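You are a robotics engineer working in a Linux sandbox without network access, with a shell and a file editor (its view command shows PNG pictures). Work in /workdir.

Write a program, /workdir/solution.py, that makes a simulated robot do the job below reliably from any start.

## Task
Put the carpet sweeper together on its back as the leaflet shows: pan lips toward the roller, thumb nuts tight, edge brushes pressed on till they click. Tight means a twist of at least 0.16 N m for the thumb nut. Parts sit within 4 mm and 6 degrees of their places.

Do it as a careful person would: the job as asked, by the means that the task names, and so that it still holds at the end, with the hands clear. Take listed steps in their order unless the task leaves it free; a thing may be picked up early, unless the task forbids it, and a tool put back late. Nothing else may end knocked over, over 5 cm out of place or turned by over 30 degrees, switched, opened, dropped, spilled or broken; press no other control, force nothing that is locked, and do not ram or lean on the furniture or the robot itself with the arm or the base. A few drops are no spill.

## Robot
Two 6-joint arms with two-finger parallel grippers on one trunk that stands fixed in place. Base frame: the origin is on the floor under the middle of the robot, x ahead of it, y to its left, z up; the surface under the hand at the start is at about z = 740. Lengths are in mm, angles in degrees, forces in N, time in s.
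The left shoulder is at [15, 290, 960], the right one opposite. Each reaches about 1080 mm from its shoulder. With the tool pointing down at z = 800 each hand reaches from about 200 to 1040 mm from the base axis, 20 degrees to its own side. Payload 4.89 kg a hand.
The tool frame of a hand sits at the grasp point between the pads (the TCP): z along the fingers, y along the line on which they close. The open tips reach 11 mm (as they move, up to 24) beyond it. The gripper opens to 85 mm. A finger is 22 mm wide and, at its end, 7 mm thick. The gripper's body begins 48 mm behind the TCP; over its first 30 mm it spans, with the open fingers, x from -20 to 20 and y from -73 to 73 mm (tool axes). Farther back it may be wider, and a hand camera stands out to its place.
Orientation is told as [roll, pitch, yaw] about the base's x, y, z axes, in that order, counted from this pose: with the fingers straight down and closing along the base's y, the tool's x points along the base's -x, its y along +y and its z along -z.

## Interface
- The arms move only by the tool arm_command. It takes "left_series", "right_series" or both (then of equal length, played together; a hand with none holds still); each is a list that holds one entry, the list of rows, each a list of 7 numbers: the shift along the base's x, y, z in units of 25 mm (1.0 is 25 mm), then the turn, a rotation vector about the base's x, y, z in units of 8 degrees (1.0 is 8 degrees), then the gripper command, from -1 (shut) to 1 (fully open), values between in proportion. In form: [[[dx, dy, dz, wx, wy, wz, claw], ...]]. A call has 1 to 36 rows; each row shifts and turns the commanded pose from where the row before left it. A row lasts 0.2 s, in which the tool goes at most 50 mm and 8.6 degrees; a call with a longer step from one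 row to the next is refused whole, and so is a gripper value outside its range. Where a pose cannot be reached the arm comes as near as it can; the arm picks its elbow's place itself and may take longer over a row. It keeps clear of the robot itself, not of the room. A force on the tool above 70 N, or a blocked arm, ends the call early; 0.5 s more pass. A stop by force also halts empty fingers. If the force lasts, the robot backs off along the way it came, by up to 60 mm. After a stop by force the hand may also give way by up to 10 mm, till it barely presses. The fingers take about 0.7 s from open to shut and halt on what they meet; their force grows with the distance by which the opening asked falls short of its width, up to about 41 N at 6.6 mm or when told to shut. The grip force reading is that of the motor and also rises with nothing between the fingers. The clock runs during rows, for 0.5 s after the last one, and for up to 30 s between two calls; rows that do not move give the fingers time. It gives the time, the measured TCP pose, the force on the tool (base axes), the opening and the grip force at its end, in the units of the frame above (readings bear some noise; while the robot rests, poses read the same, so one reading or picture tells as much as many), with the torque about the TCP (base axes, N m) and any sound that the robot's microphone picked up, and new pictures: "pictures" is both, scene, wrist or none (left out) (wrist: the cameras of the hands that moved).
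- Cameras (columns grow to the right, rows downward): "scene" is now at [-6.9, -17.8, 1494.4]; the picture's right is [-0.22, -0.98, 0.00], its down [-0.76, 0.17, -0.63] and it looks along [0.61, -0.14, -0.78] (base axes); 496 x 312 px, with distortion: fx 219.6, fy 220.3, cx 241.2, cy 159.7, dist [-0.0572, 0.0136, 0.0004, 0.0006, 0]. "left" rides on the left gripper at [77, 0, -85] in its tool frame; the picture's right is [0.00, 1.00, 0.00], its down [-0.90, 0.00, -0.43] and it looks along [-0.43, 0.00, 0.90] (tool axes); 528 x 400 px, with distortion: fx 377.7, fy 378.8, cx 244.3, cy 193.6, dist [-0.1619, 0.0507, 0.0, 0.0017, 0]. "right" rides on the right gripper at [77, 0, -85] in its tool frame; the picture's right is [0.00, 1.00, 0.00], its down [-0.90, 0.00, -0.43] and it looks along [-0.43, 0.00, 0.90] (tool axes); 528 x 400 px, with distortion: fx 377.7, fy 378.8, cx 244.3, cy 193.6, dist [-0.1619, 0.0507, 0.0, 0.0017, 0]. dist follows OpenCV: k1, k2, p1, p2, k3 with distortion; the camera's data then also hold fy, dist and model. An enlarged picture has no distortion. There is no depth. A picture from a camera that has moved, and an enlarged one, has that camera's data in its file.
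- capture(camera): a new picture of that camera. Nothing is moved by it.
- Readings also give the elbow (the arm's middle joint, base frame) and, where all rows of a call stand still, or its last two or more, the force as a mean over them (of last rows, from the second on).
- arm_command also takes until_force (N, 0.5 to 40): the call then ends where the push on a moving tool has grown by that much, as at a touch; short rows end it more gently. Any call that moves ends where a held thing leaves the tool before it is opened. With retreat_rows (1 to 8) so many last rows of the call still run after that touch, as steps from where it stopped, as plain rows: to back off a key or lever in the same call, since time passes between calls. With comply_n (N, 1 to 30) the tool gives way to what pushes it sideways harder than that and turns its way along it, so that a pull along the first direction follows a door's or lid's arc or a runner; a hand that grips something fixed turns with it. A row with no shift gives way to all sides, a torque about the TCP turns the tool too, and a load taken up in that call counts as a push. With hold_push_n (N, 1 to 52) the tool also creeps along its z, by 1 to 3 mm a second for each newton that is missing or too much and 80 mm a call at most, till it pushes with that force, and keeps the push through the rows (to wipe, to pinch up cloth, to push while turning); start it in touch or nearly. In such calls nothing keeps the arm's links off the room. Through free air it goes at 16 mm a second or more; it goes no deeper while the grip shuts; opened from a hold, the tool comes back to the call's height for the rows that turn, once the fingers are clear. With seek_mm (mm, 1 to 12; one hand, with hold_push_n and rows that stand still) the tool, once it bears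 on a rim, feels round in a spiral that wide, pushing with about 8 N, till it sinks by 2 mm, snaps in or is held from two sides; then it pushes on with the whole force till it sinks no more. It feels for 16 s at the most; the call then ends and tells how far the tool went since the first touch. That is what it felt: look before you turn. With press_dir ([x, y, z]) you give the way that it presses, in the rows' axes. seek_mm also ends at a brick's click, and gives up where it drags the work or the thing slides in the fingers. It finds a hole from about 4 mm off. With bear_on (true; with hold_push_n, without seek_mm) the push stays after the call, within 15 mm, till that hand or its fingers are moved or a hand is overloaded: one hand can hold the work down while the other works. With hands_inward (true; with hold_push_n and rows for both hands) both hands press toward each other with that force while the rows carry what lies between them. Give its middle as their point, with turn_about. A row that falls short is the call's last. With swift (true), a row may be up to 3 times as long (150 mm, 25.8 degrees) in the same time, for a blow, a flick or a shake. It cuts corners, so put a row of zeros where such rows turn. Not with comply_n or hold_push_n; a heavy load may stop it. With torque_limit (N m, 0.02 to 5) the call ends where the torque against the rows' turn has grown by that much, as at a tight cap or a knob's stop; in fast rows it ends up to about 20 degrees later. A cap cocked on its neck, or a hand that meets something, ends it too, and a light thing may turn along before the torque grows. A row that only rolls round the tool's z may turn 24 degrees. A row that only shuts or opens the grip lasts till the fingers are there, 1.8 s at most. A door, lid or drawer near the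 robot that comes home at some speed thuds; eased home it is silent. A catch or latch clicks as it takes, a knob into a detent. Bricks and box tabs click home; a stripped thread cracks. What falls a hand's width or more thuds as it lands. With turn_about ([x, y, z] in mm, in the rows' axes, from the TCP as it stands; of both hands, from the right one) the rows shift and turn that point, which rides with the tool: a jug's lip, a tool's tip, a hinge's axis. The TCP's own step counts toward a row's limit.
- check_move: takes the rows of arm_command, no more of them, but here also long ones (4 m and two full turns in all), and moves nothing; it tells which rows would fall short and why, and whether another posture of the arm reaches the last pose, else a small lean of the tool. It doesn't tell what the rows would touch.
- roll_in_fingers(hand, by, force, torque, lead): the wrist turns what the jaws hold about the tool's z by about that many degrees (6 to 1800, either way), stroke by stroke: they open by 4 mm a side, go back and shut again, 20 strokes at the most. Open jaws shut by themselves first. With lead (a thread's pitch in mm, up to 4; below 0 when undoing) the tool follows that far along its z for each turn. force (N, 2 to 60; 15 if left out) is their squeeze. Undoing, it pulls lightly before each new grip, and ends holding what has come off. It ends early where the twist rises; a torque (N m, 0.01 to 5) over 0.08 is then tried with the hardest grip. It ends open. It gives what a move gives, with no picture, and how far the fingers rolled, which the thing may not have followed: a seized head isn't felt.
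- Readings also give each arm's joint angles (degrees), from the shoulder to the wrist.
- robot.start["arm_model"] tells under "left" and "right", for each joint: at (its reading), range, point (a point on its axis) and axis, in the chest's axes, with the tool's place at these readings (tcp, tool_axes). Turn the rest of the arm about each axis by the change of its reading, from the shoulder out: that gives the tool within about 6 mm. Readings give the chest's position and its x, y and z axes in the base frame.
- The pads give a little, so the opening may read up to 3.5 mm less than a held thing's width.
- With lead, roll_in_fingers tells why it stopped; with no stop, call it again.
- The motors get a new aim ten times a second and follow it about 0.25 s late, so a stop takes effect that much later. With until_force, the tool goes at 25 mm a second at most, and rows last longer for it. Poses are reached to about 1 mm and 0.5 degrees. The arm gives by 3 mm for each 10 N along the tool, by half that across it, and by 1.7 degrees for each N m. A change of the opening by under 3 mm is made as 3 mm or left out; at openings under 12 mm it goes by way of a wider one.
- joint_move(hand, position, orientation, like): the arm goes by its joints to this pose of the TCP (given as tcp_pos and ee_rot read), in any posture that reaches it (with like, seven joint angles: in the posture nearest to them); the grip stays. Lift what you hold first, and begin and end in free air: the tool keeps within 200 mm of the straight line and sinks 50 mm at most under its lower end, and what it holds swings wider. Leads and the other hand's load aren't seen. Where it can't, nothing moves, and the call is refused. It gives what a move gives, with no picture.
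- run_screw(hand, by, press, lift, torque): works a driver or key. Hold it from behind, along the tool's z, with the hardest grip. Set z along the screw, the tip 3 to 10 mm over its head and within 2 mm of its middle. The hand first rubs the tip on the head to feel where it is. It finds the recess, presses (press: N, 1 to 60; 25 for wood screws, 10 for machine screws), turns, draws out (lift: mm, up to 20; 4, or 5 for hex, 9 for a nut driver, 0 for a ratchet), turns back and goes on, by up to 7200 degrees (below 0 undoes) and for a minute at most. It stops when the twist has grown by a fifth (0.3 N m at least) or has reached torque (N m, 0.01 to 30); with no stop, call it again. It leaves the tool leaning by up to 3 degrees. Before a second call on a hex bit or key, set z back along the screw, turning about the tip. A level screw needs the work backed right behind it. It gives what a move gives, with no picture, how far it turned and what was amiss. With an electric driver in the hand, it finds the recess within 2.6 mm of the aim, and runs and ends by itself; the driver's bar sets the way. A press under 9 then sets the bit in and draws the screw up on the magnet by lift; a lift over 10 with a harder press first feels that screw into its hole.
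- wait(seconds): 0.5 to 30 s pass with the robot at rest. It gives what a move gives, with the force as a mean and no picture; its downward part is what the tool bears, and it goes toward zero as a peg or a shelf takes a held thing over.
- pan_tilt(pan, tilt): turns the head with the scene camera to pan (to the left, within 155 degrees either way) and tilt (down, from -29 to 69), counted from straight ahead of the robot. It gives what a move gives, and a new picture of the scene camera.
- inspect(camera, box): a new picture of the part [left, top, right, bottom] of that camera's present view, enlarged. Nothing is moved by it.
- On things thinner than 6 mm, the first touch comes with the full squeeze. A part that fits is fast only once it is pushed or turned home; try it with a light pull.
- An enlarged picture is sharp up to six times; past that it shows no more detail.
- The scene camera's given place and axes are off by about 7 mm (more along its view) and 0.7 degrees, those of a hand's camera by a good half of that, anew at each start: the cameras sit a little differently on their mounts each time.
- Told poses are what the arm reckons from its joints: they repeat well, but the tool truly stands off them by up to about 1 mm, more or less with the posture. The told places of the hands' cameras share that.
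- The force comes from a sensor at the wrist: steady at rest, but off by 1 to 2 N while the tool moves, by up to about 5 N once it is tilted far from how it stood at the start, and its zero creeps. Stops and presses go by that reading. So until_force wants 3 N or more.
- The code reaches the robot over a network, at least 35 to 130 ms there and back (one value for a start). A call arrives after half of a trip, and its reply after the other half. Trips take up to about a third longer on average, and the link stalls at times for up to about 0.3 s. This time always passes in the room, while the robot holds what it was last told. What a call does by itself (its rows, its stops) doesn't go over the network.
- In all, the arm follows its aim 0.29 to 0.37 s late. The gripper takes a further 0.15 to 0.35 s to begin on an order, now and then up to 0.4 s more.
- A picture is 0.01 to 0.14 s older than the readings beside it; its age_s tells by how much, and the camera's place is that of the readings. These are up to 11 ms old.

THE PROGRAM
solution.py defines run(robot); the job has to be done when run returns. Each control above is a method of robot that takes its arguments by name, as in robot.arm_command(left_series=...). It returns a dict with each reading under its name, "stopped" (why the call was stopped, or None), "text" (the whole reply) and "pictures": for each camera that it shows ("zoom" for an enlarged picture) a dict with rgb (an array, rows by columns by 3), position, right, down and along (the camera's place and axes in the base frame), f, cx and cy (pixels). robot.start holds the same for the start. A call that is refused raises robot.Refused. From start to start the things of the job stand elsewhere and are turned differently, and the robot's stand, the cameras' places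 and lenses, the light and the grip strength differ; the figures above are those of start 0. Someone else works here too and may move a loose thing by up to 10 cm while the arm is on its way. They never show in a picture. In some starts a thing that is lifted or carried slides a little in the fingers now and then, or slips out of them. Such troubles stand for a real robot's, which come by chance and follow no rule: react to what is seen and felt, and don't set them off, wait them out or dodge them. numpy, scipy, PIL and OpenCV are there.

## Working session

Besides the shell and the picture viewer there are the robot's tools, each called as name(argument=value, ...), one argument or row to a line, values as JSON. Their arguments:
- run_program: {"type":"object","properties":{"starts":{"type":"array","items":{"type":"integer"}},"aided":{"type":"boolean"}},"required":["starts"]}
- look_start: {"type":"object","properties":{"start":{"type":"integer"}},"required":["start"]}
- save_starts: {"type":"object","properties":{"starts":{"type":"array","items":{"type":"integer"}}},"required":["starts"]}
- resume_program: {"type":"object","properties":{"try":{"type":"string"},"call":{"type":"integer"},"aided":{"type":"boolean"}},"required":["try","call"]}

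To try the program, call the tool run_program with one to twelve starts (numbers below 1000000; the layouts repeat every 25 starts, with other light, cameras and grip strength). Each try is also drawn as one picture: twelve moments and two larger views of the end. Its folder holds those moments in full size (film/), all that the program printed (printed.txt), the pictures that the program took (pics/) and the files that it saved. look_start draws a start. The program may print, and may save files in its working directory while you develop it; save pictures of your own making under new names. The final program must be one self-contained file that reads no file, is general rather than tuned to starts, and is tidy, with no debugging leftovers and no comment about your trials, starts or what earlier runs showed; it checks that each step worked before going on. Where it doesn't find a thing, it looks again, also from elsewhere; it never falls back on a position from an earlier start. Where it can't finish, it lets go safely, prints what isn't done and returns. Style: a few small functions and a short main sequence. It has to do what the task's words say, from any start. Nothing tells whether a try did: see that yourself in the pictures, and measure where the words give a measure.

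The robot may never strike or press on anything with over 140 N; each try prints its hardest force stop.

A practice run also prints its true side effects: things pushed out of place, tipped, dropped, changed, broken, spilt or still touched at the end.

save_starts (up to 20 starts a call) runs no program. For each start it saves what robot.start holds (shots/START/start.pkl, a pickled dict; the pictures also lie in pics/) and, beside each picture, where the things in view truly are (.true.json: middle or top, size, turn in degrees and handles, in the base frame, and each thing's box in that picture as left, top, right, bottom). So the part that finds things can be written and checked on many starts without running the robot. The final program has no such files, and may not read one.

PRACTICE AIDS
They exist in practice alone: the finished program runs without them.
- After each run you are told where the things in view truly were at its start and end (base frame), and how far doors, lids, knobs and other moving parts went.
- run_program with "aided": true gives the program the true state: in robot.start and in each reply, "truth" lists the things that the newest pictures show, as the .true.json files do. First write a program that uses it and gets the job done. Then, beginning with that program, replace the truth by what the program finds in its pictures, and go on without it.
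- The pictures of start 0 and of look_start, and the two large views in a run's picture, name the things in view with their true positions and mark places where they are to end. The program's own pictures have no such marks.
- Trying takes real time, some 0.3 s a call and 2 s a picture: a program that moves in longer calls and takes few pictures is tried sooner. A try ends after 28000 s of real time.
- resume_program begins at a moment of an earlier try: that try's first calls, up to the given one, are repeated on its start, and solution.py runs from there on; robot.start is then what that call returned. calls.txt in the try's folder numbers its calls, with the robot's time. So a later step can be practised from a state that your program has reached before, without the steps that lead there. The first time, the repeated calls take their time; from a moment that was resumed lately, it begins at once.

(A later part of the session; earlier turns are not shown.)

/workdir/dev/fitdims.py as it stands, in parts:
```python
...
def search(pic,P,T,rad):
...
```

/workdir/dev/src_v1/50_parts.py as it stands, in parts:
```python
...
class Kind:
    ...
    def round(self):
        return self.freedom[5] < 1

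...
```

```bash
cd /workdir/dev; cat > errs.py <<'EOF'
import re,glob,sys,numpy as np,collections
D=collections.defaultdict(list)
for g in sys.argv[1:]:
  for f in sorted(glob.glob(f'../runs/{g}/log.txt')):
    kind=None; mis=None
    for l in open(f):
        m=re.search(r'refine [a-z ]+ \(.*\) \d+ ([\d.]+)',l)
        if m: mis=min(float(m[1]),mis or 9)
        m=re.search(r'plan Plan\(-?\w+,\w+,([a-z ]+),',l)
        if m: kind=m[1]
        m=re.search(r'(examine \w+|in_hand|seen_at) v(\d+) ([a-z ]*).*err\[([^]]*)\]',l)
        if m and '-> ()' not in l and 'None' not in l:
            e=np.array(list(map(float,m[4].split()))); D[(m[3].strip() or kind,m[1].split()[0])].append((np.linalg.norm(e),f[8:11]+f[17:].split('/')[0]+'v'+m[2],e,mis))
        if re.search('examine|in_hand|seen_at',l): mis=None
for k in sorted(D):
    v=sorted(D[k],key=lambda t:-t[0]); print(k,len(v),'med %.1f'%np.median([t[0] for t in v]),'mis',np.percentile([t[3] for t in v if t[3]],[50,95,100]).round(2),*[f"{t[1]}{t[2].tolist()}{t[3]}".replace(', ',' ') for t in v[:3]])
EOF
python3 errs.py '027*' '028*' '018*'
```

```text
('axle cover', 'examine') 64 med 0.9 mis [0.24 0.31 0.35] 02766v169[1.1 0.8 1.8]0.35 02767v94[0.6 0.1 2.1]0.21 01818v73[-1.6 -1.3 -0.6]0.23
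('axle cover', 'in_hand') 62 med 1.0 mis [0.48 0.58 0.59] 02751v61[3.7 0.4 1.1]0.59 01818v74[-2.2 -0.2 -0.8]0.47 02750v68[1.3 0.2 1.4]0.42
('axle cover', 'seen_at') 62 med 1.1 mis [0.32 0.43 0.47] 01810v68[1.3 -0.7 2.2]0.31 02766v172[0.6 0.1 2.5]0.36 02751v68[-0.1 0.8 2.3]0.33
('brush roller', 'examine') 33 med 1.3 mis [0.4  0.56 0.7 ] 02887v32[2.7 3.4 -2.4]0.7 0189v32[0.0 -0.1 -2.2]0.38 02769v32[0.4 -0.4 -1.8]0.42
('brush roller', 'seen_at') 31 med 0.8 mis [0.46 0.56 0.59] 0189v34[-0.3 -0.8 -1.9]0.46 0185v34[-0.2 0.4 -1.8]0.58 02883v34[-1.4 0.7 -0.4]0.44
('dust pan', 'examine') 81 med 1.1 mis [0.28 0.37 0.52] 0188v27[-52.3 11.3 3.5]0.52 02880v22[-10.7 5.0 2.9]0.35 02884v27[0.3 -2.3 -1.6]0.32
('dust pan', 'in_hand') 68 med 1.3 mis [0.32 0.42 0.51] 02880v23[0.4 12.8 -1.4]0.51 02878v38[-0.5 -0.8 5.7]0.45 01818v23[0.5 1.6 -2.1]0.37
('dust pan', 'seen_at') 62 med 1.1 mis [0.3  0.38 0.44] 02754v25[0.1 1.3 -1.5]0.25 02754v30[0.2 -0.4 -1.9]0.37 0189v30[0.2 -0.8 -1.5]0.31
('edge brush', 'examine') 94 med 1.4 mis [0.33 0.92 2.21] 0189v220[44.5 -9.8 -38.7]0.83 0189v210[44.0 -9.8 -38.4]0.85 0189v138[42.7 -9.2 -39.9]0.89
('edge brush', 'seen_at') 60 med 1.2 mis [0.37 0.53 0.6 ] 0189v130[3.4 -0.4 -3.7]0.6 02766v200[0.7 -0.3 2.4]0.34 0189v162[-0.7 -1.1 -1.8]0.32
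('thumb nut', 'examine') 133 med 1.1 mis [0.28 0.35 0.4 ] 01818v83[-1.4 -0.4 -2.2]0.34 02878v96[1.6 0.2 -2.0]0.26 0189v99[0.5 -1.0 -2.3]0.28
('thumb nut', 'in_hand') 123 med 1.1 mis [0.09 0.17 0.43] 01818v84[-2.9 -0.7 -0.2]0.13 0185v71[-2.1 -1.0 1.0]0.07 02767v117[-0.3 -0.4 2.3]0.1
('thumb nut', 'seen_at') 124 med 1.0 mis [0.28 0.42 0.49] 01818v86[-1.9 -0.2 -1.6]0.25 0189v102[0.0 -1.0 -2.2]0.26 02752v94[0.2 0.6 -2.2]0.36
('wheel', 'examine') 127 med 1.0 mis [0.42 0.5  0.55] 01818v50[-1.1 -0.7 -2.2]0.39 0188v65[0.2 -0.4 -2.5]0.43 02752v40[0.0 -0.7 -2.3]0.44
('wheel', 'in_hand') 125 med 0.9 mis [0.25 0.35 0.45] 02752v41[-2.6 -0.2 7.1]0.43 01810v41[-0.6 -0.3 3.6]0.33 02880v52[0.4 -0.5 2.9]0.45
('wheel', 'seen_at') 124 med 1.0 mis [0.46 0.52 0.63] 02750v60[0.5 0.5 2.6]0.46 01810v48[0.2 -0.8 2.4]0.46 02766v155[1.0 0.2 2.3]0.4
('wiper strip', 'examine') 34 med 1.3 mis [0.21 0.29 0.3 ] 0189v48[1.1 -2.7 0.6]0.15 02763v46[0.8 -1.8 -1.8]0.21 02890v36[0.0 0.4 -2.5]0.27
('wiper strip', 'seen_at') 33 med 1.5 mis [0.22 0.33 0.38] 02769v38[-0.9 -2.2 -1.8]0.23 02752v38[-1.6 0.6 -2.3]0.2 0185v38[-1.9 0.3 -1.3]0.25
```

```bash
cd /workdir && wc -l dev/src/* && cat dev/build.sh dev/opt.py dev/hook.py && cat dev/src/10_base.py dev/src/20_view.py dev/src/30_hand.py
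```

```text
  114 dev/src/10_base.py
  170 dev/src/20_view.py
  156 dev/src/30_hand.py
  100 dev/src/40_shell.py
  269 dev/src/50_parts.py
  134 dev/src/60_bench.py
  119 dev/src/70_plan.py
  315 dev/src/80_handle.py
 1377 total
#!/bin/bash
# build.sh [extra files]: solution.py = src + extras ; dev/sol.py = src
cd /workdir; cat dev/src/*.py > dev/sol.py; cat dev/src/*.py "$@" > solution.py; python3 -m py_compile solution.py
OPT.update(screw=False)


# ---- dev hooks
import pickle as _pickle, time as _time, traceback as _tb, os as _os, re as _re
np.set_printoptions(precision=1, suppress=True, linewidth=200)
_T0=_time.time(); _LAST={'t':0,'n':0,'bench':None}; _LOG=open('log.txt','w'); OPT=dict(screw=True,kinds=None)
def DUMP(name, obj): _pickle.dump(obj, open(name+'.pkl','wb'))
def _fmt(o):
    if isinstance(o,np.ndarray): return '['+' '.join(f'{v:.1f}'.rstrip('0').rstrip('.').replace('-0','0') if abs(v)<0.05 else f'{v:.1f}'.rstrip('0').rstrip('.') for v in (numbers(o) if o.shape==(4,4) else o.ravel()))+']'
    if isinstance(o,(Kind,)): return o.name
    if isinstance(o,Hand): return o.side
    if isinstance(o,Plan): return f'Plan({o.cost:.0f},{_fmt(o.hand)},{o.kind.name},part{_fmt(o.part)},grasp{_fmt(o.grasp)},seat{_fmt(o.seat)})'
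    if isinstance(o,View): return f'v{o.n}'
    if isinstance(o,Bench): return ''
    if isinstance(o,(list,tuple)): return '('+','.join(_fmt(x) for x in o)+')'
    if isinstance(o,float): return f'{o:.2f}'
    return str(o)
def LOG(*a): print(f"{_LAST['t']:.0f}/{_LAST.get('c',0)}",*[_fmt(x) for x in a],file=_LOG,flush=True)
class Timeout(BaseException): pass
class Spy:
    def __init__(s,r): s.r=r; s.start=r.start; s.Refused=r.Refused
    def __getattr__(s,n):
        f=getattr(s.r,n)
        def g(**k):
            if _LAST['t']>OPT.get('limit',9e9): raise Timeout()
            o=f(**k); _LAST['reply']=o; _LAST['c']=_LAST.get('c',0)+1
            if 't' in o:
                _LAST['t']=o['t']
                extra=[_re.sub(r'stopped in row \d+ \(\w+ hand\): ','',l.split('; the commanded pose')[0]).replace('the force on the tool changed by as much as was asked','touch') for l in o['text'].split('\n') if l and not l.startswith(('left_','right_','chest','head','t:','left joints','right joints','truth','stops so far','hardest press'))]
                if extra or OPT.get('all') or 'hold_push_n' in k:
                    side=k.get('hand') or ('left' if 'left_series' in k else 'right'); b=_LAST['bench']
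                    LOG('      *',side[0],' | '.join(extra)[:400],inv(b.hands[side].frame)@pose(*o[side+'_tcp_pos'],*o[side+'_ee_rot']) if b else '','w',o[side+'_grip_width'],'F',np.array(o[side+'_wrist_force']))
            return o
        return g
_view0=Hand.view
def _view(self,picture):
    v=_view0(self,picture); _LAST['n']+=1; v.n=_LAST['n']; _os.makedirs('views',exist_ok=True)
    DUMP(f'views/{v.n}',dict(picture=picture,frame=self.frame,mount=self.mount,wood=self.wood,measured=self.measured(),width=self.width(),truth=_LAST['reply'].get('truth'),side=self.side)); _LAST['hand']=self; return v
Hand.view=_view
_TN={'wheel':'sweeper wheel','fallen wheel':'sweeper wheel','wiper strip lying flat':'wiper strip'}
def TRUTH(kind,P):
    T=[t for t in (_LAST['reply'].get('truth') or []) if t['name']==_TN.get(kind.name,kind.name)]
    if T and P is not None:
        F=inv(_LAST['hand'].frame); t=min(T,key=lambda t:norm(apply(F,t['centre'])-P[:3,3])); d=P[:3,3]-apply(F,t['centre'])
        return f"err{_fmt(d)} tilt{t['tilt']}" if norm(d)<60 else ''
    return ''
def _wrap(name,after):
    f=globals()[name]
    def g(*a,**k):
        r=f(*a,**k); after(r,*a,**k); return r
    globals()[name]=g
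_FS=[]
def _fs(r,*a):
    _FS.append(r)
    if len(_FS)==5: LOG('  fit_shell',max(_FS,key=first),*[f'{x[0]:.2f}' for x in _FS]); _FS.clear()
_wrap('fit_shell',_fs)
_wrap('refine',lambda r,k,v,g,f: LOG('      refine',k,v,len(g),*[f'{m:.2f}' for m,p in sorted(r,key=first)[:3]]) if g else None)
_wrap('examine',lambda r,b,k,p,rough: LOG('   examine',b.hand,f"v{_LAST['n']}",p,rough[:3,3],'->',r,TRUTH(k,r[0] if r else rough)))
_wrap('seen_at',lambda r,h,k,s: LOG('  seen_at',f"v{_LAST['n']}",r,TRUTH(k,r if r is not None else s)))
_wrap('next_plan',lambda r,*a: LOG(' plan',r))
_wrap('take',lambda r,b,p: LOG('  took',p.kind,'w',p.hand.width()))
_wrap('pose_in_hand',lambda r,h,k,held: LOG('  in_hand',f"v{_LAST['n']}",numbers(r)-numbers(held),'' if k in (WIPER,ROLLER,BRUSH) else TRUTH(k,h.pose()@r)))
_wrap('insert',lambda r,h,k,s,held: LOG('  insert',r,(h.pose()@held)[:3,3]-s[:3,3]))
for _n in ('set_down','screw_on','press_on','tip_up','touch','ease_home'): _wrap(_n,lambda r,*a,_n=_n: LOG('  '+_n,r))
_wrap('fit_part',lambda r,b,k,s: LOG('DONE',k,s[:3,3]))
_M0=Mishap.__init__
def _M(self,*a):
    _M0(self,*a); h=_LAST['bench'].hand; LOG('  MISHAP',a[0][:60],h,h.pose(),'w',h.width()); _LAST['mishaps']=_LAST.get('mishaps',0)+1
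Mishap.__init__=_M
_br=bring
def bring(bench,plan):
    drops=OPT.get('drop',{}).get(plan.kind.name)
    if drops and plan.seat is not None:
        share=drops.pop(0)
        if share is not None:
            pick_up(bench,plan); hand=plan.hand
            if isinstance(share,(tuple,list)):
                hand.travel(pose(*share)@plan.grasp@pose(yaw=-numbers(plan.grasp)[5])); hand.grip(hand.width()+15); hand.move(pose(z=50)@hand.pose()); LOG('  DROPPED on purpose',plan.kind,share); raise Mishap('test drop')
            a,b=numbers(hand.pose()),numbers(plan.seat@plan.grasp); a[2]=b[2]=TRAVEL_HEIGHT; share=_RNG.uniform(OPT.get('minshare',-.4),1)*share
            if share>0: hand.move(pose(*a),pose(*a+(b-a)*min(.8,share/norm((b-a)[:2]))))
            else: hand.move(hand.pose()@pose(pitch=_RNG.uniform(-8,8)))
            hand.grip(hand.width()+15); hand.grip(0); LOG('  DROPPED on purpose',plan.kind,float(share)); raise Mishap('test drop')
    return _br(bench,plan)
_ins=insert
def insert(hand,kind,seat,held):
    off=OPT.get('off',{}).get(kind.name)
    if off:
        d=np.array(off)*_RNG.choice([-1,1],2)*_RNG.uniform(.6,1,2); LOG('  OFFSET on purpose',d); seat=pose(*d)@seat
    return _ins(hand,kind,seat,held)
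_mv=Hand.move
def _move(self,*t,**k):
    r=_mv(self,*t,**k); e=self.pose()[:3,3]-t[-1][:3,3]
    if r and norm(e)>2.5 and 'hold_push_n' not in k: LOG('      AIM off',self,e,'F',self.read('wrist_force'))
    return r
Hand.move=_move
_fp=fit_part
def fit_part(bench,kind,seat):
    try: _fp(bench,kind,seat)
    except Exception as e:
        LOG('FAILED',e if isinstance(e,Failed) else _tb.format_exc())
        if not OPT.get('go_on'): raise
        print('FAILED',kind.name)
_B0=Bench.__init__
class _Keep(list):
    def clear(s): pass
def _B(self,*a): _B0(self,*a); _LAST['bench']=self
Bench.__init__=_B
_S0=Bench.survey
def _S(self,kinds):
    _S0(self,kinds)
    for k in kinds:
        if k in LEAFLET and not k.seats: self.loose[k]=_Keep(self.loose[k])
    for k in kinds: LOG('  survey',f"v{_LAST['n']}",k,*[f'{_fmt(np.round(p[:3,3]))}t{tilt(p):.0f}' for p in self.loose[k]])
Bench.survey=_S
_run=run
def run(robot):
    global screw_on, _RNG
    _RNG=np.random.default_rng(int(_time.time()*1000))
    OPT.update(OPT.get('by_start',{}).get(round(robot.start['left_tcp_pos'][0],1),{}))
    if OPT['screw'] is not True:
        _so=screw_on
        def screw_on(b,nut,seat):
            if OPT['screw']=='flipped' and _re.search('tilt1[0-9][0-9]',TRUTH(NUT,nut)) and not _LAST.get('flipped'): _LAST['flipped']=1; LOG('FLIPPED NUT'); _so(b,nut,seat)
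    for k in LEAFLET:
        if OPT['kinds'] and k.name.split()[-1] not in OPT['kinds']: k.seats=[]
        k.seats=k.seats[:OPT.get('count',{}).get(k.name,9)]
    try: _run(Spy(robot))
    except Timeout: LOG('TIMEOUT'); print('TIMEOUT')
    except Exception as e: LOG(_tb.format_exc()); print('EXC',repr(e)[:200])
    b=_LAST['bench']; print('fitted',sum(map(len,b.fitted.values())) if b else 0,'mishaps',_LAST.get('mishaps',0),'real',round(_time.time()-_T0))

_fr=fit_part
def fit_part(bench,kind,seat):
    if kind.name in OPT.get('drops',{}): n=OPT['drops'][kind.name]; OPT['drop']={kind.name:[100]*n if isinstance(n,int) else n[:1]}; isinstance(n,list) and n and n.pop(0)
    _LAST['deadline']=_LAST['t']+OPT.get('per_part',9e9)
    try: _fr(bench,kind,seat)
    except Skip:
        LOG('FAILED gave up',kind); print('GAVE UP',kind.name); _LAST['deadline']=9e9
        for h in bench.hands.values(): come_free(h)
class Skip(BaseException): pass
_ha=handiest
def handiest(*a):
    if _LAST['t']>_LAST['deadline']: raise Skip()
    return _ha(*a)

_fsh=follow_shell
def follow_shell(b):
    f=b.hand.frame; _fe=fit_edges; got=[]
    def spy(*a): r=_fe(*a); got.append(r); return r
    globals()['fit_edges']=spy
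    try: _fsh(b)
    finally: globals()['fit_edges']=_fe
    LOG('  follow_shell',f"v{_LAST['n']}",got[0][0],float(got[0][1]),'applied',inv(f)@b.hand.frame)
_dr=drag_out
def drag_out(b,k,p):
    LOG('  drag_out',k,p); _dr(b,k,p)
"""Puts the carpet sweeper together, step by step as its leaflet shows.

Poses are 4 x 4 matrices in the shell's frame: the origin is in the middle of its upper rim, x points
to the wiper's side, y to the left and z up. Lengths are in mm, angles in degrees. A hand's pose is that
of its TCP: the fingers point along -z and close along y, and the camera sits on the -x side.
"""
from contextlib import suppress
from dataclasses import dataclass
from itertools import product
from operator import itemgetter

import cv2
import numpy as np
from numpy.linalg import inv, norm
from scipy.ndimage import map_coordinates
from scipy.optimize import least_squares
from scipy.spatial import cKDTree
from scipy.spatial.transform import Rotation

RIM_OVER_FLOOR = 793.0
BOARD, TABLE = -44.0, -53.0
TRAVEL_HEIGHT = 90.0
SIDES = {"left": 1, "right": -1}
first = itemgetter(0)


class Failed(Exception):
    """A step that cannot be finished."""


class Mishap(Exception):
    """Something went wrong with a step, and it has to be tried again."""


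# ---------------------------------------------------------------- geometry

def pose(x=0, y=0, z=0, roll=0, pitch=0, yaw=0):
    matrix = np.eye(4)
    matrix[:3, :3] = Rotation.from_euler("xyz", [roll, pitch, yaw], degrees=True).as_matrix()
    matrix[:3, 3] = x, y, z
    return matrix


def numbers(matrix):
    """The six numbers of a pose."""
    return np.r_[matrix[:3, 3], Rotation.from_matrix(matrix[:3, :3]).as_euler("xyz", degrees=True)]


def apply(matrix, points):
    return np.asarray(points, float) @ matrix[:3, :3].T + matrix[:3, 3]


def unit(vectors):
    return vectors / np.maximum(norm(vectors, axis=-1, keepdims=True), 1e-9)


def wrap(angle, period=360):
    return (angle + period / 2) % period - period / 2


def bearing(vector):
    return np.degrees(np.arctan2(vector[1], vector[0]))


def tilt(placed):
    return np.degrees(np.arccos(np.clip(placed[2, 2], -1, 1)))


def apart(one, other):
    """Distance between two poses as seen from above."""
    return norm(one[:2, 3] - other[:2, 3])


def block(xs, ys, zs):
    return np.array(list(product(xs, ys, zs)), float)


def ring(radius, height, count=32):
    turn = np.linspace(0, 2 * np.pi, count, endpoint=False)
    return np.c_[radius * np.cos(turn), radius * np.sin(turn), np.full(count, float(height))]


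def lathe(*profile):
    """Corners of a round body about z, from (radius, height) pairs."""
    return np.vstack([ring(radius, height) for radius, height in profile])


def loop(corners):
    return np.stack([corners, np.roll(corners, -1, 0)], 1)


def rectangle(x0, x1, y0, y1, z):
    return loop(np.array([[x0, y0, z], [x1, y0, z], [x1, y1, z], [x0, y1, z]], float))


def mirrored(segments):
    return np.vstack([np.array(segments, float) * [sx, sy, 1] for sx, sy in product((1, -1), repeat=2)])


def dots(segments, spacing):
    """Points spread evenly along segments, each with its segment's direction."""
    along = segments[:, 1] - segments[:, 0]
    ends = np.r_[0, np.cumsum(norm(along, axis=1))]
    at = np.arange(spacing / 2, ends[-1], spacing)
    which = np.searchsorted(ends, at) - 1
    direction = unit(along[which])
    return segments[which, 0] + direction * (at - ends[which])[:, None], direction


def tip_reach(opening):
    """How far the finger tips stand out past the TCP; they swing on 57.5 mm links."""
    return np.sqrt(57.5 ** 2 - (opening / 2 - 5.5) ** 2) - 33


# ---------------------------------------------------------------- pictures

WOOD = np.array([148.0, 122.0, 90.0])


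def finger_bodies(opening):
    """Corners of the pads and links of both fingers, in the hand's frame."""
    gap, tip = opening / 2, -tip_reach(opening)
    pad = block((-11.5, 11.5), (gap - 0.3, gap + 8), (tip - 0.3, tip + 38))
    back = block((-9, 9), (gap, gap + 13.5), (tip + 5, tip + 38))
    link = np.vstack([block((-15, 15), (gap, gap + 16), (tip + 37,)), block((-20, 20), (2, 25), (50,))])
    knuckle = block((-9, 9), (gap + 5, gap + 34), (tip + 42, 50))
    return [body * [1, side, 1] for body in (pad, back, link, knuckle) for side in (1, -1)]


class View:
    """A picture with its camera's pose and lens."""

    def __init__(self, picture, frame, mount=np.eye(4), wood=WOOD):
        self.rgb = np.asarray(picture["rgb"])
        self.told = np.eye(4)
        self.told[:3] = np.c_[picture["right"], picture["down"], picture["along"], picture["position"]]
        self.camera = inv(frame) @ self.told @ mount
        self.focal = np.array([picture["f"], picture.get("fy", picture["f"])])
        self.centre = np.array([picture["cx"], picture["cy"]])
        self.lens = np.array(picture.get("dist", np.zeros(5)), float)
        self.size = np.array(self.rgb.shape[1::-1])
        self.clear = np.ones(self.rgb.shape[:2], np.uint8)
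        self.smooth = cv2.GaussianBlur(self.rgb.astype(np.float32), (0, 0), 0.8)
        self.slopes = np.dstack(np.gradient(cv2.GaussianBlur(np.sqrt(self.smooth), (0, 0), 2), axis=(1, 0)))
        red, green, blue = np.moveaxis(np.log((self.smooth + 3) / wood), -1, 0)
        self.redness, self.blueness, self.lightness = red - green, blue - green, green

    def pixels(self, seen):
        """Where points given in the camera's frame lie in the picture."""
        x, y = (np.clip(seen[..., i] / np.maximum(seen[..., 2], 1), -9, 9) for i in (0, 1))
        k1, k2, p1, p2, _ = self.lens
        r2 = x * x + y * y
        scale = 1 + k1 * r2 + k2 * r2 * r2
        bent = [x * scale + 2 * p1 * x * y + p2 * (r2 + 2 * x * x), y * scale + p1 * (r2 + 2 * y * y) + 2 * p2 * x * y]
        return np.stack(bent, -1) * self.focal + self.centre

    def project(self, points):
        return self.pixels(apply(inv(self.camera), points))

    def on_level(self, pixels, height):
        """The points at that height which show at these pixels."""
        flat = (np.reshape(pixels, (-1, 1, 2)) - self.centre) / self.focal
        rays = np.c_[cv2.undistortPoints(flat, np.eye(3), self.lens)[:, 0], np.ones(len(flat))] @ self.camera[:3, :3].T
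        return self.camera[:3, 3] + rays * (height - self.camera[2, 3]) / np.minimum(rays[:, 2:], -0.05)

    def fill(self, image, corners, value):
        cv2.fillConvexPoly(image, cv2.convexHull(np.round(self.project(corners) * 8).astype(np.int32)), value, shift=3)

    def index(self, pixels):
        column, row = np.moveaxis(np.clip(np.round(pixels), 0, self.size - 1).astype(int), -1, 0)
        return row, column

    def shows(self, pixels, margin=3):
        """Which of these pixels are inside the picture and not behind a finger."""
        inside = np.all((pixels >= margin) & (pixels < self.size - margin - 1), -1)
        return inside & (self.clear[self.index(pixels)] > 0)


def sample(image, pixels):
    layers = np.atleast_3d(image)
    where = [pixels[..., 1], pixels[..., 0]]
    return np.stack([map_coordinates(layers[..., i], where, order=1, mode="nearest") for i in range(layers.shape[2])], -1)


def red(view):
    return (view.redness > 0.45) & (view.blueness > -0.3)


def yellow(view):
    return (view.blueness < -0.33) & (abs(view.redness - 0.2) < 0.45)


def orange(view):
    return yellow(view) & (view.redness > 0.2)


def brass(view):
    """Yellow, or so bright with glare that its colour is lost."""
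    return yellow(view) | (view.smooth[..., 1] > 215) & (view.lightness > 0.35) & (view.blueness < 0.2)


def green(view):
    return (view.redness < -0.27) & (view.blueness < 0.1)


def blue(view):
    return (view.redness < -0.33) & (view.blueness > 0.4)


def neutral(view):
    return (abs(view.redness + 0.2) < 0.2) & (abs(view.blueness - 0.37) < 0.19)


def black(view):
    """In grades, since gloss breaks up the darkest patches and shadows join on to the lighter ones."""
    return np.digitize(-view.lightness, (0.5, 0.85, 1.2)) * neutral(view)


def pale(view):
    return neutral(view) & (view.lightness > -0.55) & (abs(view.blueness - 0.37) < 0.125)


def cream(view):
    return (abs(view.redness + 0.2) < 0.12) & (abs(view.blueness - 0.3) < 0.2) & (view.lightness > -0.45)


def edge_scores(view, outline, poses):
    """How well an outline lies on the picture's edges in each of these poses."""
    points, directions = outline
    placed = inv(view.camera) @ poses
    at, ahead = (view.pixels(np.einsum("nij,mj->nmi", placed[:, :3, :3], some) + placed[:, None, :3, 3])
                 for some in (points, points + directions))
    along, shown = unit(ahead - at), view.shows(at)
    slope = view.slopes[view.index(at)]
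    across = norm(slope[..., :3] * along[..., 1:] - slope[..., 3:] * along[..., :1], axis=-1)
    return (np.minimum(across, 0.2) * shown).sum(1) / np.maximum(shown.sum(1), 0.3 * len(points))


def find_edges(view, image, seen, ahead, reach):
    """For model points in the camera's frame: the strongest edge across each, its normal, and which were found."""
    at = view.pixels(seen)
    along = unit(view.pixels(ahead) - at)
    normal = along[:, ::-1] * [-1, 1]
    steps = np.linspace(-reach - 1, reach + 1, int(4 * reach) + 5)
    line = at[:, None] + normal[:, None] * steps[:, None]
    profile = sum(sample(image, line + along[:, None] * shift) for shift in (-1.5, 0, 1.5)) / 3
    slope = norm(np.gradient(profile, steps, axis=1), axis=2)
    best = np.argmax(slope * np.exp(-0.5 * (steps / reach) ** 2), 1).clip(1, len(steps) - 2)
    before, peak, after = (slope[np.arange(len(at)), best + i] for i in (-1, 0, 1))
    offset = steps[best] + (steps[1] - steps[0]) * 0.5 * (before - after) / np.minimum(before + after - 2 * peak, -1e-6)
    found = (peak >= before) & (peak >= after) & (peak > 0.16)
    edge = at + normal * np.where(found, offset, 0)[:, None]
    return edge, normal, found & view.shows(edge), view.shows(at)


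def fit_edges(views, to_cameras, outline, guess, spread, reaches):
    """Moves a model till its outline lies on the pictures' edges; gives its numbers and the share that fits.

    to_cameras(numbers) gives the model's pose in each camera, outline(view, that pose) its points and directions.
    """
    spread = np.asarray(spread, float)
    best = np.asarray(guess, float)
    images = [np.sqrt(view.smooth) for view in views]
    for reach in reaches:
        matches, shown = [], 0
        for view, image, placed in zip(views, images, to_cameras(best)):
            points, directions = outline(view, placed)
            edge, normal, found, visible = find_edges(
                view, image, apply(placed, points), apply(placed, points + 0.2 * directions), reach)
            matches.append((points[found], edge[found], normal[found]))
            shown += visible.sum()

        def gaps(trial):
            return np.concatenate([((view.pixels(apply(placed, points)) - edge) * normal).sum(1)
                                   for view, placed, (points, edge, normal) in zip(views, to_cameras(trial), matches)])

        def cost(trial, scale=reach / 4):
            gap = gaps(trial) / scale
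            return np.r_[np.sign(gap) * np.sqrt(np.log1p(gap ** 2)), trial / spread]

        best = least_squares(cost, best, x_scale=spread, max_nfev=8).x
    return best, np.sum(abs(gaps(best)) < reaches[-1] / 2) / max(shown, 20)


# ---------------------------------------------------------------- hands

class Hand:
    """One arm with its gripper and camera. Each keeps its own idea of where the shell is."""

    def __init__(self, robot, side, frame):
        self.robot, self.side, self.frame = robot, side, frame
        self.reply = robot.start
        self.mount, self.wood = np.eye(4), WOOD
        self.opening = 85.0
        self.aim = self.measured()
        self.parked = self.clicked = False

    def read(self, name):
        return np.array(self.reply[f"{self.side}_{name}"], float)

    def measured(self):
        """The six numbers of its pose in the base frame, with the yaw counted the way that the wrist has turned."""
        (roll, pitch, yaw), joints = self.read("ee_rot"), self.read("joint angles")
        turned = SIDES[self.side] * (joints[-1] - joints[0])
        return np.r_[self.read("tcp_pos"), roll, pitch, turned + wrap(yaw - turned)]

    def pose(self):
        return inv(self.frame) @ pose(*self.measured())

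    def width(self):
        return float(self.read("grip_width"))

    def base(self):
        return np.add(self.robot.start["arm_model"][self.side]["point"][0], self.robot.start["chest position"])

    def forearm_end(self, target):
        """How far out and up from the arm's base the forearm ends, with the hand in this pose."""
        placed = self.frame @ target
        wrist = apply(placed, [0, 0, 242]) - self.base()
        outward = np.array([*unit(wrist[:2]), 0])
        lean = np.arctan2(-placed[:3, 2] @ outward, placed[2, 2])
        radial = np.sqrt(max(wrist[:2] @ wrist[:2] - 133 ** 2, 0))
        return radial - 100 * np.cos(lean), wrist[2] - 100 * np.sin(lean)

    def slack(self, target):
        """How much farther the arm could stretch than this pose needs."""
        return 817 - np.hypot(*self.forearm_end(target))

    def room(self, target):
        """How much nearer to the base of either arm the hand could come than this pose needs."""
        across = apply(self.frame @ target, [0, 0, 242]) - self.base() * [1, -1, 1]
        return min(self.forearm_end(target)[0] - 140 - 0.6 * tilt(target), norm(across[:2]) - 330)

    def command(self, rows, **options):
        """Runs rows of steps; True if a touch or the end of the arm's reach cut them short."""
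        claw = float(np.clip(self.opening / 42.5 - 1, -1, 1))
        series = [[*map(float, row), claw] for row in rows]
        self.reply = self.robot.arm_command(**{f"{self.side}_series": [series]}, **options)
        self.clicked |= any(sound in self.reply["text"] for sound in ("snap", "click"))
        stopped, short = self.reply["stopped"], "out of reach" in self.reply["text"]
        if stopped or short or "hold_push_n" in options:
            self.aim = self.measured()
        if stopped and (not options or "left the tool" in stopped):
            raise Mishap(stopped)
        return bool(stopped) or short

    def move(self, *targets, step=45.0, **options):
        """Goes through the poses in straight lines; False if it was cut short."""
        self.parked = False
        way = [self.aim]
        for target in targets:
            goal = numbers(self.frame @ target)
            change = goal - way[-1]
            count = int(np.ceil(max(norm(change[:3]) / step, abs(change[3:]).sum() / 8.4, 1)))
            way.extend(np.linspace(way[-1], goal, count + 1)[1:])
        way = np.array(way)
        turns = Rotation.from_euler("xyz", way[:, 3:], degrees=True)
        rows = np.c_[np.diff(way[:, :3], axis=0) / 25, (turns[1:] * turns[:-1].inv()).as_rotvec(degrees=True) / 8]
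        for row in range(0, len(rows), 36):
            if self.command(rows[row:row + 36], **options):
                return False
        self.aim = way[-1]
        if not options:
            error = self.measured() - self.aim
            self.aim = self.aim + np.where(abs(error) > 3, error, 0.3 * error)
        return True

    def route(self, target, height=TRAVEL_HEIGHT):
        """The way to a pose over the top of everything, and round the leaflet that stands behind the shell."""
        here = self.pose()
        height = max(height, min(here[2, 3], target[2, 3]))
        way = [here.copy(), target.copy()]
        for point in way:
            point[2, 3] = max(point[2, 3], height)
        if norm(here[:2, 3] - target[:2, 3]) > 120:
            way[1:1] = [pose(70 - point[0, 3]) @ point for point in way if point[0, 3] > 100]
        return *way, target

    def travel(self, target, height=TRAVEL_HEIGHT):
        for _ in range(3):
            if self.move(*self.route(target, height)) or norm(self.pose()[:3, 3] - target[:3, 3]) < 12:
                return
        raise Mishap("the arm does not reach")

    def feel(self, target, force=5, step=4):
        """Goes straight to a pose, gently; False if something is in the way."""
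        for _ in range(5):
            before = self.pose()
            if self.move(target, step=step, until_force=force) or norm(self.pose()[:3, 3] - target[:3, 3]) < 2.5:
                return True
            if norm(self.pose()[:3, 3] - before[:3, 3]) < 1:
                break
        return False

    def visit(self, stand):
        """Goes to a place to look from, or as near as the arm reaches."""
        homeward = unit((apply(inv(self.frame), self.base()) - stand[:3, 3]) * [1, 1, 0])
        self.opening = 85
        too_far, too_near = max(0, 20 - self.slack(stand)), max(0, 120 - self.forearm_end(stand)[0])
        self.move(*self.route(pose(*homeward * (1.15 * too_far - too_near)) @ stand))

    def grip(self, opening):
        self.opening = opening
        self.command([np.zeros(6)])
        return self.width()

    def roll(self, degrees, **options):
        """Turns what is between the jaws; True if the torque asked for stopped it."""
        self.reply = self.robot.roll_in_fingers(hand=self.side, by=degrees, **options)
        self.aim, self.opening = self.measured(), self.width()
        return "torque asked" in (self.reply["stopped"] or "")

    def park(self):
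        if not self.parked:
            self.opening = 85
            self.travel(inv(self.frame) @ pose(340, 600 * SIDES[self.side], 1030))
            self.parked = True

    def view(self, picture):
        view = View(picture, self.frame, self.mount, self.wood)
        for body in finger_bodies(self.width()):
            view.fill(view.clear, apply(self.pose(), body), 0)
        return view

    def look(self):
        return self.view(self.robot.capture(camera=self.side)["pictures"][self.side])

    def zoom(self, points):
        """An enlarged picture that takes in these points."""
        lens = self.robot.start["pictures"][self.side]
        whole = View(lens, np.eye(4))
        camera = inv(pose(*np.r_[self.robot.start[f"{self.side}_tcp_pos"], self.robot.start[f"{self.side}_ee_rot"]]))
        pixels = whole.pixels(apply(inv(self.pose() @ camera @ whole.told @ self.mount), points))
        low, high = pixels.min(0), pixels.max(0)
        half = whole.size / 2 * np.clip(np.max((high - low) / whole.size), 0.2, 0.98)
        middle = np.clip((low + high) / 2, half, whole.size - half)
        box = [int(value) for value in (*(middle - half), *(middle + half))]
        return self.view(self.robot.inspect(camera=self.side, box=box)["pictures"]["zoom"])
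```

```bash
cd /workdir && cat dev/src/60_bench.py dev/src/70_plan.py
```

```text
# ---------------------------------------------------------------- what lies where

SURVEY = [("left", pose(0, 290, 230)), ("left", pose(-200, 220, 230)), ("left", pose(-60, 20, 200)),
          ("right", pose(-200, -20, 230)), ("right", pose(-200, -240, 230)), ("right", pose(0, -290, 230))]
FIXTURES = [block(np.linspace(-99, 99, 34), np.linspace(-129, 129, 44), np.linspace(BOARD, 0, 8)),
            block(np.r_[-58:-29:7, 30:59:7], np.r_[-161:-128:8, 129:162:8], (-20, -12)),
            apply(pose(179, pitch=30), block((0,), np.r_[-180:220:8], np.r_[-60:220:8]))]


class Bench:
    """The two hands, and what is known of the things before them."""

    def __init__(self, robot, frame):
        self.hands = {side: Hand(robot, side, frame) for side in SIDES}
        self.hand = None
        self.loose = {posture: [] for postures in POSTURES.values() for posture in postures}
        self.fitted = {kind: [] for kind in LEAFLET}
        self.obstacles, self.misses = list(FIXTURES), []
        self.surveys = 0

    def use(self, side):
        """Hands the work to one arm, and takes the other out of the way."""
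        for hand in self.hands.values():
            if hand.side != side:
                hand.park()
        self.hand = self.hands[side]
        return self.hand

    def is_fitted(self, posture, placed):
        return any(apart(placed, seat) < 18 for kind in LEAFLET if posture in POSTURES[kind] for seat in self.fitted[kind])

    def note(self, posture, placed):
        """Puts a loose part on the list, unless it is known already."""
        if not self.is_fitted(posture, placed) and all(apart(placed, other) > (21 if posture.round else 30) for other in self.loose[posture]):
            self.loose[posture].append(placed)

    def blank(self, views, kind):
        """Takes the fitted parts out of the views that could pass for a loose one of this kind."""
        for other, body in [(kind, 1.15 * kind.mark if kind.round else kind.box(1)), *LOOKALIKES.get(kind, ())]:
            for view, seat in product(views, self.fitted[other]):
                view.fill(view.clear, apply(seat, body), 0)
        return views

    def survey(self, postures):
        """Looks over the whole board for loose parts, from other places each time."""
        shift = (pose(), pose(50, 70, 10), pose(90, -70, 0), pose(-20, 130, -20), pose(-30, -130, -20))[self.surveys % 5]
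        self.surveys += 1
        views = []
        for side, stand in SURVEY[::SIDES[self.hand.side]]:
            self.use(side).visit(shift @ stand)
            views.append(self.hand.look())
        self.blank(views, postures[0])
        for posture in postures:
            found = [(amiss + apart(placed, view.camera) / 300, placed) for view in views for amiss, placed in find_parts(posture, [view])]
            earlier, self.loose[posture] = self.loose[posture], []
            for placed in [placed for _, placed in sorted(found, key=first)] + earlier:
                self.note(posture, placed)

    def clutter(self, but=None):
        """A tree of points on everything that a hand has to keep clear of."""
        others = [posture.solid(placed) for posture, some in self.loose.items() for placed in some if but is None or apart(placed, but) > 18]
        return cKDTree(np.vstack(self.obstacles + others))


def look_closely(hand, kind, placed, swing=28):
    """Two enlarged views of a place, from either side of it."""
    length, heading = 2 * kind.size[0], 0 if kind.round else wrap(numbers(placed)[5], 180)
    views = []
    for turn in sorted(np.clip([heading - swing, heading + swing], -120, 120), key=lambda yaw: abs(yaw - numbers(hand.pose())[5])):
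        hand.visit(pose(*placed[:2, 3], max(placed[2, 3], BOARD), yaw=turn) @ pose(min(0, 62 - length / 2), 0, max(85, 0.56 * length)))
        views.append(hand.zoom(apply(placed, kind.box(18))))
    return views


def follow_shell(bench):
    """Looks whether the board with the shell has been pushed, and moves the hands' frames along with it."""
    edges, views = COVERED_RIM if len(bench.fitted[COVER]) == 2 else RIM, []
    for yaw in (-30, 30):
        bench.hand.visit(pose(yaw=yaw) @ pose(-60, 0, 170))
        views.append(bench.hand.zoom(1.1 * RIM_CORNERS))
    guess = SHELL_SHIFTS[np.argmax(sum(edge_scores(view, edges, SHELL_SHIFTS) for view in views))]
    (x, y, yaw), share = fit_edges(views, lambda trial: [inv(view.camera) @ guess @ pose(*trial[:2], yaw=trial[2]) for view in views],
                                   lambda view, placed: edges, np.zeros(3), (20, 20, 10), (6, 4, 3, 2, 2))
    shift = guess @ pose(x, y, yaw=yaw)
    if share > 0.33 and norm(apply(shift, RIM_CORNERS) - RIM_CORNERS, axis=1).max() > 1.8:
        for hand in bench.hands.values():
            hand.frame = hand.frame @ shift


def examine(bench, kind, posture, rough):
    """Looks closely where a part was seen; gives its exact pose in terms of each of its postures, if it is there."""
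    views = bench.blank(look_closely(bench.hand, posture, rough), kind)
    fits = [(misfit - 0.15 * (posture is kind), posture, placed) for posture in POSTURES[kind]
            for misfit, placed in recognise(posture, views, rough) if not bench.is_fitted(kind, placed)]
    if not fits:
        return []
    _, posture, placed = min(fits, key=first)
    if posture is FALLEN_WHEEL:
        return [at_rest(posture, placed) @ pose(pitch=-90) @ pose(yaw=-90), placed]
    if kind is WIPER:
        placed = placed @ pose(yaw=180 * (placed[2, 1] > 0))   # lying flat, its thin edge is the lower one: that is +y
        return [placed, min(placed @ pose(roll=90), placed @ pose(roll=-90), key=tilt)][::1 if posture is kind else -1]
    return [placed]


def at_rest(kind, placed):
    """The pose without the small tilt that is only noise; a round part's x axis is laid along its tilt."""
    if not kind.round:
        return placed if tilt(placed) > (9 if kind is FLAT_WIPER else 2.5) else pose(*placed[:3, 3], yaw=numbers(placed)[5])
    if abs(wrap(tilt(placed), 180)) < 13:
        return pose(*placed[:3, 3], pitch=180 * (tilt(placed) > 90))
    return pose(*placed[:3, 3], pitch=tilt(placed), yaw=bearing(placed[:3, 2]))


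def in_seat(kind, placed, seat):
    """Whether a part lies in its seat; a nut or a brush may still stand high on its pin."""
    x, y, z, _, _, yaw = numbers(inv(seat) @ placed)
    if kind.round:
        return np.hypot(x, y) < 6 and -4 < z < 8.5 and tilt(placed) < 15
    return norm([x, y, z]) < 3.7 and max(tilt(placed), abs(wrap(yaw, 360 if kind is PAN else 180))) < 5


def seen_at(bench, kind, seat):
    """The pose of the part in or by this seat, after a second look if it is not plainly in it; None if there is none."""
    for swing in (28, 50):
        views = look_closely(bench.hand, kind, seat, swing)
        fits = [fit for fit in refine(kind, views, [seat], kind.freedom) if plausible(kind, views, fit[1])]
        fits = [fit for fit in fits + recognise(kind, views, seat) if apart(fit[1], seat) < 18]
        _, placed = min(fits, key=first, default=(None, None))
        if placed is not None and in_seat(kind, placed, seat):
            break
    return placed


# ---------------------------------------------------------------- choosing a grip

@dataclass
class Plan:
    cost: float
    hand: Hand
    kind: Kind
    part: np.ndarray
    grasp: np.ndarray = None    # the hand's pose in the part's frame
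    seat: np.ndarray = None     # None if the part has to be set down first


def cheapest(plans):
    return min(plans, key=lambda plan: plan.cost)


def awkwardness(hand, target):
    """A price for a pose of the hand; infinite where the arm's reach, its wrist or its camera rule it out."""
    if tilt(target) > 60 or hand.base()[2] + hand.forearm_end(target)[1] < RIM_OVER_FLOOR + 75:
        return np.inf
    roll, pitch, yaw = numbers(target)[3:]
    if abs(yaw) > 121 or not -25 < pitch < 49:
        return np.inf
    before = target @ pose(z=36)
    slack = min(hand.slack(target), hand.slack(pose(z=TRAVEL_HEIGHT - before[2, 3]) @ before))
    room = min(hand.room(target), hand.room(before))
    if slack < 10 or room < 2:
        return np.inf
    return 0.5 * (max(0, 60 - slack) + max(0, 20 - room) + abs(roll)) + 0.05 * abs(yaw) - 0.01 * slack


def crowding(clutter, target, opening):
    """A price for how near the open fingers and the camera come to other things."""
    gap, tip = opening / 2, -tip_reach(opening)
    finger = np.vstack([block((-11, 0, 11), (gap, gap + 7, gap + 13), tip + np.r_[3:40:9]), block((-16, 16), (gap, gap + 25), (tip + 45,))])
    body = np.vstack([finger, finger * [1, -1, 1], block((-100, -70, -35, 0, 35), (-35, 0, 35), (65, 95)),
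                      block((-40, 40), (-40, 40), (130, 170))])
    room = clutter.query(apply(target, body), distance_upper_bound=20)[0]
    return 6 * max(0, 12 - room.min()) + 5 * np.maximum(0, 5 - room).sum()


def grasps(kind, part):
    """Grips that keep the finger tips off the ground: (price, spin about the part's z, lean, hand pose)."""
    spins = range(0, 360, 30) if kind.round and tilt(part) % 180 == 0 else (0, 180)
    leans = range(-180, 180, 12) if kind.round and tilt(part) else (0, 12, -12, 24, -24)
    tips = block(np.linspace(-11.5, 11.5, 7), np.outer((1, -1), kind.width / 2 + np.array([1, 13])).ravel(), (-tip_reach(kind.width),))
    margin = min(1.5, part[2, 3] - ground(part[:3, 3]) - 1.8)
    x, y, z = kind.grip_point
    for spin, lean, shift in product(spins, leans, kind.shifts):
        point = pose(x, 0, z, pitch=lean)
        grasp = pose(y=y, yaw=spin) @ (point @ pose(shift) if kind.round else pose(shift) @ point) @ pose(z=tip_reach(kind.width) - 4)
        corners = apply(part @ grasp, tips)
        lift = max(0, np.max(ground(corners) + margin - corners[:, 2]))
        if lift < 7:
            yield 22 * abs(shift) / kind.size[0] + 10 * lift, spin, lean, inv(part) @ pose(z=lift) @ part @ grasp


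def upright(kind, grasp):
    """The hand's pose about the part's middle that stands it up as far as the wrist allows, and the tilt that is left."""
    up = inv(grasp)[:3, :3] @ pose(pitch=kind.stance)[2, :3]
    pitch = -np.degrees(np.arctan2(up[0], up[2]))
    reached = np.clip(pitch, -24, 46)
    return pose(pitch=reached) @ pose(*-inv(grasp)[:3, 3]), abs(pitch - reached)


def plan_for(hands, clutter, kind, part, seat):
    """The cheapest way for one of the hands to bring this part to this seat."""
    part = at_rest(kind, part)
    plans = [Plan(np.inf, max(hands, key=lambda hand: hand.slack(pose(*part[:3, 3]))), kind, part)]
    for (price, spin, lean, grasp), hand in product(grasps(kind, part), hands):
        cost = price + awkwardness(hand, part @ grasp)
        if cost < np.inf:
            cost += crowding(clutter, part @ grasp, kind.width + 12)
            plans.append(Plan(cost + 120 + 0.1 * abs(lean) + 4 * upright(kind, grasp)[1], hand, kind, part, grasp))
            if kind.seats and abs(lean) <= kind.lean:
                for turned in [seat] if kind is PAN else [seat @ pose(yaw=turn - spin) for turn in (0, 180)]:
                    swing = abs(bearing((turned @ grasp)[:, 0]) - bearing((part @ grasp)[:, 0]))
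                    direct = cost + 0.7 * abs(lean) + 0.02 * swing + awkwardness(hand, turned @ grasp)
                    plans.append(Plan(direct, hand, kind, part, grasp, turned))
    if kind is PAN and cheapest(plans).cost > 50 and 1 < abs(numbers(part)[3]) < 16:
        levelled = part @ pose(z=10, roll=-numbers(part)[3]) @ pose(z=-10)   # the jaws right it as they shut
        plans.append(plan_for(hands, clutter, kind, levelled, seat))
        plans[-1].cost += 30
    return cheapest(plans)


def handiest(bench, kind, seat):
    """Takes the loose part of this kind off the list that is easiest to fetch; any that lies by the seat comes first."""
    options, wanted = [], len(kind.seats) - len(bench.fitted[kind])
    for posture in POSTURES[kind]:
        for index, rough in enumerate(bench.loose[posture]):
            plan = plan_for(bench.hands.values(), bench.clutter(but=rough), posture, rough, seat)
            options.append(((apart(rough, seat) > 35, index >= wanted, plan.cost), plan, index))
    _, plan, index = min(options, key=first)
    del bench.loose[plan.kind][index]
    return plan


def next_plan(bench, kind, seat):
    """Finds a part for the seat and plans its way there; None if it turns out to lie in the seat already."""
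    for round_ in range(6):
        if round_:
            bench.survey(POSTURES[kind])
        while any(bench.loose[posture] for posture in POSTURES[kind]):
            rough = handiest(bench, kind, seat)
            bench.use(rough.hand.side)
            poses = examine(bench, kind, rough.kind, rough.part)
            if not poses:
                continue
            if in_seat(kind, poses[0], seat):
                return None
            clutter = bench.clutter(but=poses[0])
            same, best = (cheapest(plan_for(hands, clutter, posture, part, seat) for posture, part in zip(POSTURES[kind], poses))
                          for hands in ([bench.hand], bench.hands.values()))
            if best.cost < np.inf or round_ > 1:
                return same if same.cost < best.cost + 30 else best
    raise Failed(f"no {kind.name} was found that the hands can take")
```

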